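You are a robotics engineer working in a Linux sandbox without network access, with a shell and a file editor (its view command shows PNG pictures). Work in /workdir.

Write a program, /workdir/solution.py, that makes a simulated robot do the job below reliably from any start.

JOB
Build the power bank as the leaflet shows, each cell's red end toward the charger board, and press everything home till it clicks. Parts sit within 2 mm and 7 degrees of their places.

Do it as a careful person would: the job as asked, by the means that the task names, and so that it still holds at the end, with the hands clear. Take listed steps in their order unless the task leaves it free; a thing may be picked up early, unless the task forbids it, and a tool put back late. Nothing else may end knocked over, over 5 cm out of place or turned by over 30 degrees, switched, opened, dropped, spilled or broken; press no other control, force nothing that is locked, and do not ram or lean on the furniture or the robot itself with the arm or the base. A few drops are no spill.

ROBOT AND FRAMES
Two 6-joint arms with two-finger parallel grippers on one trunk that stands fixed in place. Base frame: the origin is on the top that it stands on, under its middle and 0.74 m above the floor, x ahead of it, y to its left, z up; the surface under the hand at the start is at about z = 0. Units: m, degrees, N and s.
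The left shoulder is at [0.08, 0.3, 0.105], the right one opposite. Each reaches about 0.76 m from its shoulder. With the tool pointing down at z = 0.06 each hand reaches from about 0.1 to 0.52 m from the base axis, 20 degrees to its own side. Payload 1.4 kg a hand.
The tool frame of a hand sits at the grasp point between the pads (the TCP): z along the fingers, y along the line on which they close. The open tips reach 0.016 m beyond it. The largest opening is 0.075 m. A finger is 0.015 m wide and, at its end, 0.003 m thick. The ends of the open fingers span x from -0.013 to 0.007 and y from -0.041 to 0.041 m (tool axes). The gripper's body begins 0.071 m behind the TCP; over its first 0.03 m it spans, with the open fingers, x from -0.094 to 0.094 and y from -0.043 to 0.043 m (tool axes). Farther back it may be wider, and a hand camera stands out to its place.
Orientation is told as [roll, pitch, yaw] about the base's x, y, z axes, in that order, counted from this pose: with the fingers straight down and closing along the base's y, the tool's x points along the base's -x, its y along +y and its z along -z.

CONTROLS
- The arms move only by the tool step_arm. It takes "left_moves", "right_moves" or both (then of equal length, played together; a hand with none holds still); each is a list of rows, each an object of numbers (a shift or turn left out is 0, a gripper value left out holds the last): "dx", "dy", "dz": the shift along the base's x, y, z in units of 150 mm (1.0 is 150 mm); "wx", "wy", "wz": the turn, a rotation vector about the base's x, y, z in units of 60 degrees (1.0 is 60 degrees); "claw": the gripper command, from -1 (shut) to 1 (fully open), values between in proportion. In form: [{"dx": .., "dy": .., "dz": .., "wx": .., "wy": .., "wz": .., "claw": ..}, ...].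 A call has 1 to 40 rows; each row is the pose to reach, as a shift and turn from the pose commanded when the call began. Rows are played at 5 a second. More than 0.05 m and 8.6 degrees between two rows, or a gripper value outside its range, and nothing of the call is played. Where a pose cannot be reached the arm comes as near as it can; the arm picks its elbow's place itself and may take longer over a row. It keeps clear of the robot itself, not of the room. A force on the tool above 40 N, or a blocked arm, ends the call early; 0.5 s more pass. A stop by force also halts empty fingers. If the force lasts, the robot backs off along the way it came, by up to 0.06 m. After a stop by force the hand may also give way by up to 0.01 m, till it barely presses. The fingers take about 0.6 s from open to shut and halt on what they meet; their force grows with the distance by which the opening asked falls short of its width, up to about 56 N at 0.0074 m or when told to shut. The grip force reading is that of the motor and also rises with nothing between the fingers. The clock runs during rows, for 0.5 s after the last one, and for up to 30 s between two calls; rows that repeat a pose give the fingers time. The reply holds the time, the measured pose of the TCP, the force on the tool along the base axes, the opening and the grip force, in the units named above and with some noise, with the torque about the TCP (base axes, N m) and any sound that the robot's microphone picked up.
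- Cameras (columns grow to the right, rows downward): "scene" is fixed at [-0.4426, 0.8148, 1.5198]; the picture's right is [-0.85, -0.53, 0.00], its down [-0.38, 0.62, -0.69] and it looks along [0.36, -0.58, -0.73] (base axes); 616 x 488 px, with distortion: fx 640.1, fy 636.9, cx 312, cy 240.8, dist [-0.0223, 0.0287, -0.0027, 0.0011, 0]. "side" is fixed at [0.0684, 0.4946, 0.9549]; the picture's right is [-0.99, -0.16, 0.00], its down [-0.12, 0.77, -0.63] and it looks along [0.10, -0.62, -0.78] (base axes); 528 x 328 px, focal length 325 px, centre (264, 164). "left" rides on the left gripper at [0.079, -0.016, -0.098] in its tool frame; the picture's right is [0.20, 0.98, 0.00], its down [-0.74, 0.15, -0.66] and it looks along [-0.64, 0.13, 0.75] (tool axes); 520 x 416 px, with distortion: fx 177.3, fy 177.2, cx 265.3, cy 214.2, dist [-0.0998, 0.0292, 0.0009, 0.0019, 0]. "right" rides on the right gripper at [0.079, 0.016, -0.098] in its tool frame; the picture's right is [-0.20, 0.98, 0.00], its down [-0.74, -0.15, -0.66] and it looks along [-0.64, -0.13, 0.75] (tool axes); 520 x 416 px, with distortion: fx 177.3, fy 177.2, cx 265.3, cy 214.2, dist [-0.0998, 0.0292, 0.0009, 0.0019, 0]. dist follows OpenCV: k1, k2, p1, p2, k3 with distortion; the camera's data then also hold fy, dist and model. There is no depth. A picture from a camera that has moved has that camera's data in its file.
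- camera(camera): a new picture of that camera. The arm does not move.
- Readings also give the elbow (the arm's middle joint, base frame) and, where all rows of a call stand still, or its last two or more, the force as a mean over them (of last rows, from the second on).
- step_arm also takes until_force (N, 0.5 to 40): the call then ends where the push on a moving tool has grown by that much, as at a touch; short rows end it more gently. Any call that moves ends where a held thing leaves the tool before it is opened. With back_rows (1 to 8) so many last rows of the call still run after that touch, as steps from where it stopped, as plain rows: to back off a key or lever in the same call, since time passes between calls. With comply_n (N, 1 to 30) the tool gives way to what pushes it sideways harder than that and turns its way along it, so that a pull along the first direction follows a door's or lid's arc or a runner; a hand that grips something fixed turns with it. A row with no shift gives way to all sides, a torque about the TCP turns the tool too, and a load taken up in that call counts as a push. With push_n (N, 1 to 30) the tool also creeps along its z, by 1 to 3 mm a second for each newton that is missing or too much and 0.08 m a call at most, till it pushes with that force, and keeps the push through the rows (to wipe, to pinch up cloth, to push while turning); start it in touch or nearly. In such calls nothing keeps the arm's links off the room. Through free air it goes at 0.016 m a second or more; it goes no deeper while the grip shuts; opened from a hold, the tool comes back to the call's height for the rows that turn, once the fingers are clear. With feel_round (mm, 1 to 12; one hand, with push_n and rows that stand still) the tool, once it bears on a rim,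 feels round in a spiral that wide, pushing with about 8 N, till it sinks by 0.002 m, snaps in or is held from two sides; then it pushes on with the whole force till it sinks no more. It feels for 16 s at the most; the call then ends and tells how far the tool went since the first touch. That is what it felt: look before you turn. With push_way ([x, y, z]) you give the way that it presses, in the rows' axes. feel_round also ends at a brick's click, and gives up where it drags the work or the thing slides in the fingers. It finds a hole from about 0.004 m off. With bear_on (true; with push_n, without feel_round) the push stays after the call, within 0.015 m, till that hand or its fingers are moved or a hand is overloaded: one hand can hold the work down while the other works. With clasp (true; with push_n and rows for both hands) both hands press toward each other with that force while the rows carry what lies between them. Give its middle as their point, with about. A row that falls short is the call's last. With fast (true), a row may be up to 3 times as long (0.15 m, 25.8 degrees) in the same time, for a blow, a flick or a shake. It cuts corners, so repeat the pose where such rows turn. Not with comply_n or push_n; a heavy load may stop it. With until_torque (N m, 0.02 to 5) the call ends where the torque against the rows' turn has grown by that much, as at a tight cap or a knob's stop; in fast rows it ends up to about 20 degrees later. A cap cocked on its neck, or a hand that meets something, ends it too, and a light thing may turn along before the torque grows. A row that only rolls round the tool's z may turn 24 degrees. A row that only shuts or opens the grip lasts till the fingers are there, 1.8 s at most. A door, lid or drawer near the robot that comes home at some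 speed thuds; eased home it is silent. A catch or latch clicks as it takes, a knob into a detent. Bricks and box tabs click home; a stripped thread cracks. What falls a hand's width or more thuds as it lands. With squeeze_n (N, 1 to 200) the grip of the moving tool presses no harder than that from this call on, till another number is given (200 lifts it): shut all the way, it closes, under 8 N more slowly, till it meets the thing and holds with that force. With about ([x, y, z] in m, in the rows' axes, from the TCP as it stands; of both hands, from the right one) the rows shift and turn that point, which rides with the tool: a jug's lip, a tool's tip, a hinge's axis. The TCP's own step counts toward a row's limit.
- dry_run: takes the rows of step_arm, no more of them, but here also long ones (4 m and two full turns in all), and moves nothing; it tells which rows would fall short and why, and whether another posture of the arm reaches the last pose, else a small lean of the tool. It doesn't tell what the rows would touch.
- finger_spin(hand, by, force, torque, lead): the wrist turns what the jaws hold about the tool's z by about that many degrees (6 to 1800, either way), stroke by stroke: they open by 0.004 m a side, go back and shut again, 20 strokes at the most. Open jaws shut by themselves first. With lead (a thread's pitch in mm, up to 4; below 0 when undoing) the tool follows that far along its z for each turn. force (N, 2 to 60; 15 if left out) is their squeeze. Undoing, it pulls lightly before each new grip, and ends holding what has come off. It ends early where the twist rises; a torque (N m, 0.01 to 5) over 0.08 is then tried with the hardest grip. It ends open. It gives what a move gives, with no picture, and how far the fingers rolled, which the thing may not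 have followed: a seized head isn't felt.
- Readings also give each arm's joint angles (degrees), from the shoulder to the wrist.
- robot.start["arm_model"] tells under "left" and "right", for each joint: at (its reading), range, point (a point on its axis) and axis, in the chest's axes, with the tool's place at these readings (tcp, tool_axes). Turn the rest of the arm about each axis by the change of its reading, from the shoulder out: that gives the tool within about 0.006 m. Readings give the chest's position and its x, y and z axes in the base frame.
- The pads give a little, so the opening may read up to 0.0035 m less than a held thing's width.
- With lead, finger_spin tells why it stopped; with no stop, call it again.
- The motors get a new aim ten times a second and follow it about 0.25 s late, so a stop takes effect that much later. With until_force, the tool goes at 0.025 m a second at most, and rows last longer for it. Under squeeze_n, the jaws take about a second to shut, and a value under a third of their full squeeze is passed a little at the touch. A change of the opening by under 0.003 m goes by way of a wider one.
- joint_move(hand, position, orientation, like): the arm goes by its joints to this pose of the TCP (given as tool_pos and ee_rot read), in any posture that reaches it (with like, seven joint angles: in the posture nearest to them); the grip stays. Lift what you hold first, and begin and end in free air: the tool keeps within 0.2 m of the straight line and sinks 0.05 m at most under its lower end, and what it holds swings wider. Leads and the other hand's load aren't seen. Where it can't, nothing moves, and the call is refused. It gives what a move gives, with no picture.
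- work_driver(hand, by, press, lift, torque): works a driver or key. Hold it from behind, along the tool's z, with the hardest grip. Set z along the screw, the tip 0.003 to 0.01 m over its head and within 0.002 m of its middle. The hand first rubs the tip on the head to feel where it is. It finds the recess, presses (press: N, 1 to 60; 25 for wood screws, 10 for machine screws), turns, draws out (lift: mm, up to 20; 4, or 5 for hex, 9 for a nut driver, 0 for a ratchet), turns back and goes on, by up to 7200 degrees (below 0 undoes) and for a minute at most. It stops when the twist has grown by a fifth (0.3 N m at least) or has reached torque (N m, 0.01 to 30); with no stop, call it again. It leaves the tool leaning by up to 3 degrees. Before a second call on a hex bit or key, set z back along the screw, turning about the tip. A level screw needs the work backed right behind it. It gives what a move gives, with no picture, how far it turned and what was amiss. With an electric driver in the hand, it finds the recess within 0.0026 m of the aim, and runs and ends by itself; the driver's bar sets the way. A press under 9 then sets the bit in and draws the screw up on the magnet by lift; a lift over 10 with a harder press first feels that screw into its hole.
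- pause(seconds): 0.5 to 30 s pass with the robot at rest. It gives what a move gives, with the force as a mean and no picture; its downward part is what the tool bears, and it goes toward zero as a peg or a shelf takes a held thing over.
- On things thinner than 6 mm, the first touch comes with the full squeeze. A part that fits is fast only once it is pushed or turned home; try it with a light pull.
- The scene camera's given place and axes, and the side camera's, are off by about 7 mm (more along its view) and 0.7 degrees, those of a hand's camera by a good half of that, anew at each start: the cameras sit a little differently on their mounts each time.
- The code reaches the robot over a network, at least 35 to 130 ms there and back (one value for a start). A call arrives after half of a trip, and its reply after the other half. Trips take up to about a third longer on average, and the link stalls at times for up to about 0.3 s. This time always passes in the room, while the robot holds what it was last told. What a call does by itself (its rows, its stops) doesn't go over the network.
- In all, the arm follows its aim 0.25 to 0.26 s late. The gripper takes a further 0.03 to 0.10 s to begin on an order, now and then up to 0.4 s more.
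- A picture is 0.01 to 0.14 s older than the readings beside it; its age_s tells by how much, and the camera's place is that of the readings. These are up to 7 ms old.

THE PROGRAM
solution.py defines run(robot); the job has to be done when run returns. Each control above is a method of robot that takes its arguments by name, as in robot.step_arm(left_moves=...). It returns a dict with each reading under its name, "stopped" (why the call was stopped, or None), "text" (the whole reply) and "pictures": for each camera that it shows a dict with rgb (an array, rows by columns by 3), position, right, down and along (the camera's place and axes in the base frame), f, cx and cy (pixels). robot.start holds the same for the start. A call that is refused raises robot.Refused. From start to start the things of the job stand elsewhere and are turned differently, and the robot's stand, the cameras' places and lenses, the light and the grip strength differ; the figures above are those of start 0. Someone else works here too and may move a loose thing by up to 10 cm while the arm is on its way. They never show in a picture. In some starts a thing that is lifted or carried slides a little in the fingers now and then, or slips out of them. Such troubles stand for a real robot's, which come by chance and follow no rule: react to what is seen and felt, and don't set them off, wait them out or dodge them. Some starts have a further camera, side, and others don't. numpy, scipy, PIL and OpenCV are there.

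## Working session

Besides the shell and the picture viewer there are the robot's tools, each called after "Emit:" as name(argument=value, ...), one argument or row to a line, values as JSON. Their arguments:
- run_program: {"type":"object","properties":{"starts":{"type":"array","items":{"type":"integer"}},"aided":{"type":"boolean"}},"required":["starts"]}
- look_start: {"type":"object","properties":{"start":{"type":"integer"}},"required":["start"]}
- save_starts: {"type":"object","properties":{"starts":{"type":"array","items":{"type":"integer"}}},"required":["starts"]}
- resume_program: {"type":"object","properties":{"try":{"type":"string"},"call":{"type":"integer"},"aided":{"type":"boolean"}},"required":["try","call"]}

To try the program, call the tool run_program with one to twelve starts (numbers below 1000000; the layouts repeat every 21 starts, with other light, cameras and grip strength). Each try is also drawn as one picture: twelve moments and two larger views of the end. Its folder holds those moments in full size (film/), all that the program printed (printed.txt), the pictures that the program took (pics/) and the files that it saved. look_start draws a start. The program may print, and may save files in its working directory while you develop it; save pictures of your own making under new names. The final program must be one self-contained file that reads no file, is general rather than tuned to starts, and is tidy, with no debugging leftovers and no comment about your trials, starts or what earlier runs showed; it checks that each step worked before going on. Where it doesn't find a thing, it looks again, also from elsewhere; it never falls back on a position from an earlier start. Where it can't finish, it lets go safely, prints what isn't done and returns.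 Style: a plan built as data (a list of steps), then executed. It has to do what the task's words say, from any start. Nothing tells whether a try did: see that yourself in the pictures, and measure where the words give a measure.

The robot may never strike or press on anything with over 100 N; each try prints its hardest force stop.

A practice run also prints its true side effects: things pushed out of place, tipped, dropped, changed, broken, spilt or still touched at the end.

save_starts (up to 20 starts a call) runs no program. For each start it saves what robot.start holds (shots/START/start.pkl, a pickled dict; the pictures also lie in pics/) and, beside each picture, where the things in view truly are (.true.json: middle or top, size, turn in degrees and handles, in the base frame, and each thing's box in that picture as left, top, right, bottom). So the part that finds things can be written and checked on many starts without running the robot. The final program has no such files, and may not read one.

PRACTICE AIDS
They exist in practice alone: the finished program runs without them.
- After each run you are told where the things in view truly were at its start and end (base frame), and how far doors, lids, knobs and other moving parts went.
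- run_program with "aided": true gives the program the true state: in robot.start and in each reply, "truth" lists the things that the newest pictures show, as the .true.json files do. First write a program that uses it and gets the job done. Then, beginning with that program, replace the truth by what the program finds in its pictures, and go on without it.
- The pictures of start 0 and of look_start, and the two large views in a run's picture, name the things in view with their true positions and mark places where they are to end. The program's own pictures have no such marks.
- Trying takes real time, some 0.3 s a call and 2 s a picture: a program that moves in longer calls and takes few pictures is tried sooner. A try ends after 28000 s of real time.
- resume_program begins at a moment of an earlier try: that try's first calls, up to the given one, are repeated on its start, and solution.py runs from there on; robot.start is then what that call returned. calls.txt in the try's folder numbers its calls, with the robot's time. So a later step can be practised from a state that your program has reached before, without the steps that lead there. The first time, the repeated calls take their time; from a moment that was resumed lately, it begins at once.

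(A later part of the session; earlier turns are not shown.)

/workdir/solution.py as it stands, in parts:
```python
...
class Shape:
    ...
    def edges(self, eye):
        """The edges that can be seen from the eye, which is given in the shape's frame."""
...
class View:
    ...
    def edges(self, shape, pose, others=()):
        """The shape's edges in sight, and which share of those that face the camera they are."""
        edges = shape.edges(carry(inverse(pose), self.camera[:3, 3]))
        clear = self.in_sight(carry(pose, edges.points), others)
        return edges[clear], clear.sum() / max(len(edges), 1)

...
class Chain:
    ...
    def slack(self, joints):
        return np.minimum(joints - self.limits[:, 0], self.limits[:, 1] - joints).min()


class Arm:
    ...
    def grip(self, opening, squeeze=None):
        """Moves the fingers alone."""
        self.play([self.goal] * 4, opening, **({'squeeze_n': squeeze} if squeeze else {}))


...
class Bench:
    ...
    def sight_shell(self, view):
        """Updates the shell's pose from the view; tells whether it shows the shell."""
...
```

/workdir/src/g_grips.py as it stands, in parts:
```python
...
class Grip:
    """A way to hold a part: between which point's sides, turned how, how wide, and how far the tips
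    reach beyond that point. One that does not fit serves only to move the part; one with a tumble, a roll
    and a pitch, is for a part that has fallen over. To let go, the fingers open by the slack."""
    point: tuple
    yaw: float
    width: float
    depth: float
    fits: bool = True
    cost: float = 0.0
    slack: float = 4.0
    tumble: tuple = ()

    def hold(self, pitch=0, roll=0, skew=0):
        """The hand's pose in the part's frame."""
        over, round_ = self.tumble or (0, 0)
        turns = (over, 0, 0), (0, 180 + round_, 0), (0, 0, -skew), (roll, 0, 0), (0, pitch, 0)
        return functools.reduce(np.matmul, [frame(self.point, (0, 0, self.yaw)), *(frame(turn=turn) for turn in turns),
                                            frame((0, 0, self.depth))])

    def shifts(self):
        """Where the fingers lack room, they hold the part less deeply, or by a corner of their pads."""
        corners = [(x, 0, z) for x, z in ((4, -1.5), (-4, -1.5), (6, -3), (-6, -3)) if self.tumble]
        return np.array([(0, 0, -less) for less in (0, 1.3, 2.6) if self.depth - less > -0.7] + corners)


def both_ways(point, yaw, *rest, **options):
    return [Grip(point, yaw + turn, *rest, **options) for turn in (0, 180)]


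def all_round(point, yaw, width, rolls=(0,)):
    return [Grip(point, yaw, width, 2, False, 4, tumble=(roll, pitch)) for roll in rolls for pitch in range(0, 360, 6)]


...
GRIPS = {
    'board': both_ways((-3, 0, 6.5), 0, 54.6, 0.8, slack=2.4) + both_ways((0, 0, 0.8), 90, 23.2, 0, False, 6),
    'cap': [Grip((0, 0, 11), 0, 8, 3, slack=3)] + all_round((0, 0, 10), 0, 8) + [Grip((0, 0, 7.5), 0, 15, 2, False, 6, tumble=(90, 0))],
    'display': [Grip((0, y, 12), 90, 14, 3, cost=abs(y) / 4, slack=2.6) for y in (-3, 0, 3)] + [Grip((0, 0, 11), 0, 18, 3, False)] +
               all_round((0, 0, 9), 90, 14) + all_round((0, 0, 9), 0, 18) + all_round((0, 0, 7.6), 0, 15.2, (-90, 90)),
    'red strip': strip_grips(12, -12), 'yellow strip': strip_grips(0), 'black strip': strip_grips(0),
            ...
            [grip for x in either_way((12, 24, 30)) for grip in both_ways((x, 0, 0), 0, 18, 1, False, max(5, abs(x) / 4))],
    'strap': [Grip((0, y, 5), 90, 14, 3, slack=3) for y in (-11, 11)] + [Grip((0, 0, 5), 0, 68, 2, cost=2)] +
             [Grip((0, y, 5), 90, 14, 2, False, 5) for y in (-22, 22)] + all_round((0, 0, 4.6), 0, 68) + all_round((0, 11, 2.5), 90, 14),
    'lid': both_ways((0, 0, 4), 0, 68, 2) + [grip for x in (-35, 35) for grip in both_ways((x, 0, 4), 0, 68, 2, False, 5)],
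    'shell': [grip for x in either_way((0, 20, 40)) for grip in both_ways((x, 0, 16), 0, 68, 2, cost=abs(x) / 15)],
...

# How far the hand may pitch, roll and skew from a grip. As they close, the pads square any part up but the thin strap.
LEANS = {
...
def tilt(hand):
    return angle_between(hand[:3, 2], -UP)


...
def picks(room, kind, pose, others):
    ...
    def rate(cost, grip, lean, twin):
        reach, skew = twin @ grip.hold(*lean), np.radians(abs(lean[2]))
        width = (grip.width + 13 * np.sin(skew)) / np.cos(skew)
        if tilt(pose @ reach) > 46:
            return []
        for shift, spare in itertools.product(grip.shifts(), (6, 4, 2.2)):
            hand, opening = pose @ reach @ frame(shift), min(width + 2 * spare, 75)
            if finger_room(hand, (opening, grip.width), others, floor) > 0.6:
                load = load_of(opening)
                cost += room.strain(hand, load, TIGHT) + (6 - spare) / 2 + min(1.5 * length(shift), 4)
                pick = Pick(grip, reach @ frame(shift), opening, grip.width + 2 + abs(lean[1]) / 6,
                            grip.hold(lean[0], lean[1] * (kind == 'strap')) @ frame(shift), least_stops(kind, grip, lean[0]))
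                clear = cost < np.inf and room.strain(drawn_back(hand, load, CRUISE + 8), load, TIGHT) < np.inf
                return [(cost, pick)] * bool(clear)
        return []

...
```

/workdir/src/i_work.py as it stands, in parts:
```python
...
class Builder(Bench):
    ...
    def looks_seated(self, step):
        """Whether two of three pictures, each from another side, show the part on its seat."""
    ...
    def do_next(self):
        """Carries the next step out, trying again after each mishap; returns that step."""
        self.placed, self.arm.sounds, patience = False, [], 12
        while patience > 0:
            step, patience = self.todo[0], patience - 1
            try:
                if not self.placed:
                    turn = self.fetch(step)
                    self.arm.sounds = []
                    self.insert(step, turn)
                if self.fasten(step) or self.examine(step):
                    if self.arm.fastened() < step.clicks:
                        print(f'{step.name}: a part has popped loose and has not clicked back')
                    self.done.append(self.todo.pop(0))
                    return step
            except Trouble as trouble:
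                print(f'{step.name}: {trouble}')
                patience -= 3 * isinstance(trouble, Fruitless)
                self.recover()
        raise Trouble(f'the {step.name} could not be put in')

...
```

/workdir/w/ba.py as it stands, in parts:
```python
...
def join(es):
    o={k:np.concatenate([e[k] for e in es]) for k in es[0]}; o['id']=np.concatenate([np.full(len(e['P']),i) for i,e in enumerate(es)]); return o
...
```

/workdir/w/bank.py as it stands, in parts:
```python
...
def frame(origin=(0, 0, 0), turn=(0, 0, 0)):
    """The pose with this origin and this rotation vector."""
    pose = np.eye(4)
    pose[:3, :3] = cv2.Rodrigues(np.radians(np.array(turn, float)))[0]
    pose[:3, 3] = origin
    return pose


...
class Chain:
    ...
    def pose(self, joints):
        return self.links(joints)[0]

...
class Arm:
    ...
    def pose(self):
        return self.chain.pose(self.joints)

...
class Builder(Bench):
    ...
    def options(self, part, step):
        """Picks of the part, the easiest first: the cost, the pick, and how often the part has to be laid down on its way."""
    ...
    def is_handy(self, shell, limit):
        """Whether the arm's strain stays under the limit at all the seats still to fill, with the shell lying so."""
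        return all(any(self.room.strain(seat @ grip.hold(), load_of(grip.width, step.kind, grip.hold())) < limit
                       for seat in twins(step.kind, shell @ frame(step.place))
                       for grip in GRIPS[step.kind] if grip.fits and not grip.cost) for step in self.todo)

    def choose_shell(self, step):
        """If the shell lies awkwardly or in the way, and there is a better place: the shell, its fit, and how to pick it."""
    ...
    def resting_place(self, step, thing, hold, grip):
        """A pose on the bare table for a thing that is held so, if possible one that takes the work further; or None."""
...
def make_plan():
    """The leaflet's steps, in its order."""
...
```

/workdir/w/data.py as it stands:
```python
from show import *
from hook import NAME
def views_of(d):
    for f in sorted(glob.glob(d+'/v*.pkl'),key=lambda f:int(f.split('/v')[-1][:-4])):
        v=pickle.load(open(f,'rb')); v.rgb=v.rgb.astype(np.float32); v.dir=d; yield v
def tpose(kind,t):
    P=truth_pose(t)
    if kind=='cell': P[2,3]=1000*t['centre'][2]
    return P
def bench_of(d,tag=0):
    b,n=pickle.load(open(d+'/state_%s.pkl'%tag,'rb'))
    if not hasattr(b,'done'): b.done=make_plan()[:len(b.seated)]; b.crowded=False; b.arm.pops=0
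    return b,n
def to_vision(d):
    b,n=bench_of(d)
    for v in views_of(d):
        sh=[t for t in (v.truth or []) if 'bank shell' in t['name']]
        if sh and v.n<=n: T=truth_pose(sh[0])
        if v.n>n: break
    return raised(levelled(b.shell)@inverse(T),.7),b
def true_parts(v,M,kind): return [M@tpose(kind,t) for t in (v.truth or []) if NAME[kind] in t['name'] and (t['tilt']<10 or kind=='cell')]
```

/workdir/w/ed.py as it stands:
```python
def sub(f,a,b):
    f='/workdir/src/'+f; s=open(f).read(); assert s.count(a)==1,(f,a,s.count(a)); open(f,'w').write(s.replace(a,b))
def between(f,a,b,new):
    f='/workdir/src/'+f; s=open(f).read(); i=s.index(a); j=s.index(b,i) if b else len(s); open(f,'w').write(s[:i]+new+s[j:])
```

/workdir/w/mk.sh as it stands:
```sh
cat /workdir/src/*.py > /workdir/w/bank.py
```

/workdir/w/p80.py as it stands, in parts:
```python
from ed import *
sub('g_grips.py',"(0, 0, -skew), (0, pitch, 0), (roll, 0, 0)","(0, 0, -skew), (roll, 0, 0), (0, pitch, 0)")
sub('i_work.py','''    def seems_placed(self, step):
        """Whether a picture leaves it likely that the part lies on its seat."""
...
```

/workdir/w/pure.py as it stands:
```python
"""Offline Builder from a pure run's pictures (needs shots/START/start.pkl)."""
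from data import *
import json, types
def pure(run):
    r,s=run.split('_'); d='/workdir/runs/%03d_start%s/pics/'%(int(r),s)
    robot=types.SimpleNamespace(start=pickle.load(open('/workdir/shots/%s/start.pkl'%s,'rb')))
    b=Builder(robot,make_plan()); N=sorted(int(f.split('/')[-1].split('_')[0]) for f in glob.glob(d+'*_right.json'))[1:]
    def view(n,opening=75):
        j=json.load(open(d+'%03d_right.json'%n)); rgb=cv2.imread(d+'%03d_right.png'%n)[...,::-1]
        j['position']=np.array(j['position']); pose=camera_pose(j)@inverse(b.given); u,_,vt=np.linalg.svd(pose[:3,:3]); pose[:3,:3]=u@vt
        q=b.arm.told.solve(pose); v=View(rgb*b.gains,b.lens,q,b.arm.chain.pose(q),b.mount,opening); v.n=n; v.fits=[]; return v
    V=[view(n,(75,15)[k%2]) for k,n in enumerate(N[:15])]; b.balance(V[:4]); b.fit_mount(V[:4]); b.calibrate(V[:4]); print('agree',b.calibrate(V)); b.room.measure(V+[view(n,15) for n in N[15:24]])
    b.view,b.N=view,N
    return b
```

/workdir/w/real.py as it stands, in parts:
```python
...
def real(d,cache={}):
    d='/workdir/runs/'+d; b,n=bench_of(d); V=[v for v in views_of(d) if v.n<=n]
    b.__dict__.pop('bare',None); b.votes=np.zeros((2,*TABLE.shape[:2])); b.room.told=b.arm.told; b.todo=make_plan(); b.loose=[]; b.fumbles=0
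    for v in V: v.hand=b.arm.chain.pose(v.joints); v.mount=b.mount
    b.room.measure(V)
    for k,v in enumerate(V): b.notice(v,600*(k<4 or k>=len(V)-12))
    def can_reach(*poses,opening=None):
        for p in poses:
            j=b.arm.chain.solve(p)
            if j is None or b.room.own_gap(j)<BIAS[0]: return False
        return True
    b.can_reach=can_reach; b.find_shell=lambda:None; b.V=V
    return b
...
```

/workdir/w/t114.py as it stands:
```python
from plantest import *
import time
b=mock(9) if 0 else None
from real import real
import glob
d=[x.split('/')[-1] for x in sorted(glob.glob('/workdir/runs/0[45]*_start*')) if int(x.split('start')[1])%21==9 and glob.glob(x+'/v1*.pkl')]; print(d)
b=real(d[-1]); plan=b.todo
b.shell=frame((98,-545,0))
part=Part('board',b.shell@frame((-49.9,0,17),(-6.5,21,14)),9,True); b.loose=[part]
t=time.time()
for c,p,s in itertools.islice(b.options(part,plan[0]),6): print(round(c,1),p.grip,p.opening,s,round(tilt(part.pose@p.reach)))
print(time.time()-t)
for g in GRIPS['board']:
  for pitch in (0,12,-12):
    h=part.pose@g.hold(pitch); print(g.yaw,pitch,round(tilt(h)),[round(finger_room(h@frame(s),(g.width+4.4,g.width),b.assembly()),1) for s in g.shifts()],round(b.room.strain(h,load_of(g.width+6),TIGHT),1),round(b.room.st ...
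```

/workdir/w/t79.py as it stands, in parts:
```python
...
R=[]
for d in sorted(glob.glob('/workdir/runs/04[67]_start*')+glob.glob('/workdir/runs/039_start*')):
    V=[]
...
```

```bash
cd /workdir/w; cat > p81.py <<'E'
from ed import *
sub('g_grips.py',"both_ways((0, 0, 0.8), 90, 23.2, 0, False, 6),","""both_ways((0, 0, 0.8), 90, 23.2, 0, False, 6) +
             [grip for y in (-21, 21) for grip in both_ways((-4.5, y, 5.5), 90, 13.6, 1.2, False, 9)],""")
E
python p81.py; sh mk.sh; python t114.py 2>&1 | sed -n 2,6p
cat > t115.py <<'E'
from real import *
new=Grip.hold
def old(self,pitch=0,roll=0,skew=0):
    over, round_ = self.tumble or (0, 0)
    turns = (over, 0, 0), (0, 180 + round_, 0), (0, 0, -skew), (0, pitch, 0), (roll, 0, 0)
    return functools.reduce(np.matmul, [frame(self.point, (0, 0, self.yaw)), *(frame(turn=turn) for turn in turns), frame((0, 0, self.depth))])
ds={}
for x in sorted(glob.glob('/workdir/runs/04[67]_start*')+glob.glob('/workdir/runs/053_start*')): ds[int(x.split('start')[1])%21]=x.split('/')[-1]
for n in sorted(ds)[int(sys.argv[1])::2]:
    t0=time.time(); b=real(ds[n]); out=[]
    if not b.is_handy(b.shell,2.6):
        c=b.choose_shell(None); P=b.resting_place(None,c[0],c[2].hold,c[2].grip) if c else None
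        if c: b.shell=P
    for step in make_plan():
        mine=sorted([p for p in b.loose if p.kind==step.kind],key=lambda p:-p.worth)
        if mine:
            p=mine[0]; r=[]
            if step.kind in ('cell','cap','display','strap'):
                for Grip.hold in (old,new):
                    o=next((x for x in itertools.islice(b.options(p,step),100) if b.can_reach(p.pose@x[1].reach)),None)
                    r.append((round(o[0],1),o[2],round(tilt(p.pose@o[1].reach)),round(abs(np.degrees((p.pose@o[1].reach)[2,1])))) if o else None)
                if r[0]!=r[1]: out.append('%s %s->%s'%(step.kind,*r))
            b.loose.remove(p)
        b.done.append(step)
    print(n,ds[n],'%.0fs'%(time.time()-t0),'; '.join(out).replace('np.float64',''),flush=True)
E
(OMP_NUM_THREADS=1 timeout 280 python t115.py 0 > /tmp/o0 2>&1 & OMP_NUM_THREADS=1 timeout 280 python t115.py 1 > /tmp/o1 2>&1; wait); cat /tmp/o0 /tmp/o1
```

```text
25.2 Grip(point=(-4.5, -21, 5.5), yaw=270, width=13.6, depth=1.2, fits=False, cost=9, slack=4.0, tumble=()) 25.6 1 22
26.2 Grip(point=(-4.5, -21, 5.5), yaw=270, width=13.6, depth=1.2, fits=False, cost=9, slack=4.0, tumble=()) 25.6 1 27
26.3 Grip(point=(-4.5, 21, 5.5), yaw=270, width=13.6, depth=1.2, fits=False, cost=9, slack=4.0, tumble=()) 25.6 1 23
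27.1 Grip(point=(-4.5, 21, 5.5), yaw=270, width=13.6, depth=1.2, fits=False, cost=9, slack=4.0, tumble=()) 18.0 1 22
29.3 Grip(point=(-4.5, -21, 5.5), yaw=270, width=13.6, depth=1.2, fits=False, cost=9, slack=4.0, tumble=()) 21.6 1 23
0 053_start168 38s 
2 053_start170 39s cap ((8.8), 0, 16, 10)->((8.4), 0, 23, 20)
4 053_start172 27s 
6 053_start174 32s cell ((19.5), 0, 27, 11)->((20.1), 0, 27, 12)
Traceback (most recent call last):
  File "/workdir/w/t115.py", line 12, in <module>
    c=b.choose_shell(None); P=b.resting_place(None,c[0],c[2].hold,c[2].grip) if c else None
  File "/workdir/w/hook.py", line 49, in g
    try: r=f(self,*a,**k)
           ~^^^^^^^^^^^^^
  File "/workdir/w/bank.py", line 1973, in choose_shell
    if self.misplaced or not self.is_handy(self.shell, 2.6):
       ^^^^^^^^^^^^^^
AttributeError: 'Builder' object has no attribute 'misplaced'. Did you mean: 'placed'?
1 053_start169 38s cell ((18.2), 0, 17, 11)->((18.4), 0, 17, 11)
3 053_start171 30s cell ((21.9), 0, 16, 13)->((24.2), 0, 21, 1)
5 053_start173 39s display ((7.1), 0, 15, 10)->((7.3), 0, 15, 10)
7 053_start175 58s cell ((15.2), 0, 28, 22)->((16.5), 0, 29, 23); cell ((31.4), 1, 27, 11)->((31.8), 1, 27, 12)
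Traceback (most recent call last):
  File "/workdir/w/t115.py", line 12, in <module>
    c=b.choose_shell(None); P=b.resting_place(None,c[0],c[2].hold,c[2].grip) if c else None
  File "/workdir/w/hook.py", line 49, in g
    try: r=f(self,*a,**k)
           ~^^^^^^^^^^^^^
  File "/workdir/w/bank.py", line 1973, in choose_shell
    if self.misplaced or not self.is_handy(self.shell, 2.6):
       ^^^^^^^^^^^^^^
AttributeError: 'Builder' object has no attribute 'misplaced'. Did you mean: 'placed'?
```

```bash
cd /workdir/w; sed -i 's/b.loose=\[\]; b.fumbles=0/b.loose=[]; b.fumbles=0; b.misplaced=False; b.done=[]; b.searches=0/' real.py; sed -i 's/sorted(ds)\[int(sys.argv\[1\])::2\]/map(int,sys.argv[1:])/' t115.py
(OMP_NUM_THREADS=1 timeout 200 python t115.py 15 19 8 10 12 14 17 > /tmp/o0 2>&1 & OMP_NUM_THREADS=1 timeout 200 python t115.py 20 9 11 13 16 18 > /tmp/o1 2>&1; wait); cat /tmp/o0 /tmp/o1
```

```text
15 047_start120 29s strap ((12.9), 0, 26, 9)->((12.4), 0, 26, 10)
19 053_start166 25s cell ((17.2), 0, 17, 11)->((16.8), 0, 17, 12)
8 046_start92 27s cell ((22.3), 0, 27, 23)->((23.3), 0, 13, 13)
10 047_start115 33s display ((29.0), 1, 26, 9)->((27.3), 1, 15, 10)
12 047_start117 34s cell ((18.9), 0, 15, 12)->((21.8), 0, 22, 1)
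14 047_start119 23s display ((10.8), 0, 23, 19)->((11.8), 0, 23, 20); cell ((11.9), 0, 16, 12)->((11.8), 0, 16, 12)
17 053_start164 26s strap ((7.1), 0, 16, 10)->((7.4), 0, 16, 10)
20 053_start167 29s 
9 047_start114 39s display ((29.8), 1, 31, 18)->((64.7), 1, 38, 20); cell ((20.5), 0, 17, 11)->((22.1), 0, 17, 12)
11 046_start95 36s display ((10.0), 0, 26, 9)->((10.0), 0, 26, 10)
13 046_start97 28s cell ((14.7), 0, 39, 9)->((13.5), 0, 29, 12)
16 047_start121 30s cell ((15.7), 0, 18, 12)->((15.3), 0, 18, 12)
18 053_start165 28s 
```

```bash
cd /workdir/w; cat > p82.py <<'E'
from ed import *
sub('g_grips.py',"""    and a pitch, is for a part that has fallen over. To let go, the fingers open by the slack.\"\"\"""","""    and a pitch, is for a part that has fallen over. To let go, the fingers open by the slack.
    As they close, the pads square the part up, unless they meet it by thin edges.\"\"\"""")
sub('g_grips.py',"    tumble: tuple = ()\n","    tumble: tuple = ()\n    by_edges: bool = False\n")
sub('g_grips.py',"""        turns = (over, 0, 0), (0, 180 + round_, 0), (0, 0, -skew), (roll, 0, 0), (0, pitch, 0)
""","""        leans = [(0, pitch, 0), (roll, 0, 0)]
        turns = (over, 0, 0), (0, 180 + round_, 0), (0, 0, -skew), *(leans[::-1] if self.by_edges else leans)
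""")
between('g_grips.py',"    'strap': [Grip((0, y, 5), 90, 14, 3","    'lid': both_ways","""    'strap': [Grip((0, y, 5), 90, 14, 3, slack=3, by_edges=True) for y in (-11, 11)] + [Grip((0, 0, 5), 0, 68, 2, cost=2, by_edges=True)] +
             [Grip((0, y, 5), 90, 14, 2, False, 5, by_edges=True) for y in (-22, 22)] +
             all_round((0, 0, 4.6), 0, 68) + all_round((0, 11, 2.5), 90, 14),
""")
sub('g_grips.py'," As they close, the pads square any part up but the thin strap.","")
sub('g_grips.py',"lean[1] * (kind == 'strap')","lean[1] * grip.by_edges")
sub('i_work.py',"""                    self.done.append(self.todo.pop(0))
                    return step
""","""                    self.done.append(self.todo.pop(0))
                    return step
                patience -= 0.5
""")
E
python p82.py; sh mk.sh; (OMP_NUM_THREADS=1 timeout 200 python t115.py 15 > /tmp/o0 2>&1 & OMP_NUM_THREADS=1 python - > /tmp/o1 2>&1 <<'E'
from pure import *
g=GRIPS['strap'][0]; print(np.degrees(g.hold(24,10)[:3,1]).round(1), np.degrees(GRIPS['cell'][0].hold(24,10)[:3,1]).round(1))
b=pure('55_311'); plan=make_plan(); b.done=plan[:5]
b.sight_shell(b.view(418)); it=iter([b.view(n) for n in (421,425,428)])
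b.looks_from=lambda poses,op=None:(print(len(poses)),it)[1]
print('seated',b.looks_seated(plan[5]))
for dx,dz in ((0,6.8),(-6,6.8),(-4,0),(-10,6.8)):
    it=iter([b.view(n) for n in (421,425,428)]); b.looks_from=lambda poses,op=None:it
    print(dx,dz,b.looks_seated(replace(plan[5],place=(84+dx,0,3.9+dz))))
E
wait); cat /tmp/o0; grep -v sight_shell /tmp/o1; cd ..; cat src/*.py > solution.py; cp solution.py w/sol_056.py; python -c "import solution"; python -m pyflakes solution.py 2>/dev/null | head
```

```text
15 047_start120 27s strap ((12.9), 0, 26, 9)->((12.4), 0, 26, 10)
[-56.4   0.   -9.9] [-4.  56.4 -9.1]
agree 13
16
16
seated True
0 6.8 False
-6 6.8 False
-4 0 False
-10 6.8 False
```

```bash
cd /workdir/w; python - <<'E'
from ed import *
sub('i_work.py',"                patience -= 0.5\n","")
E
sh mk.sh; cd ..; cat src/*.py > solution.py; cp solution.py w/sol_056.py; python -c "import solution"; diff w/sol_055.py solution.py | grep -c '^[<>]'
```

```text
41
```

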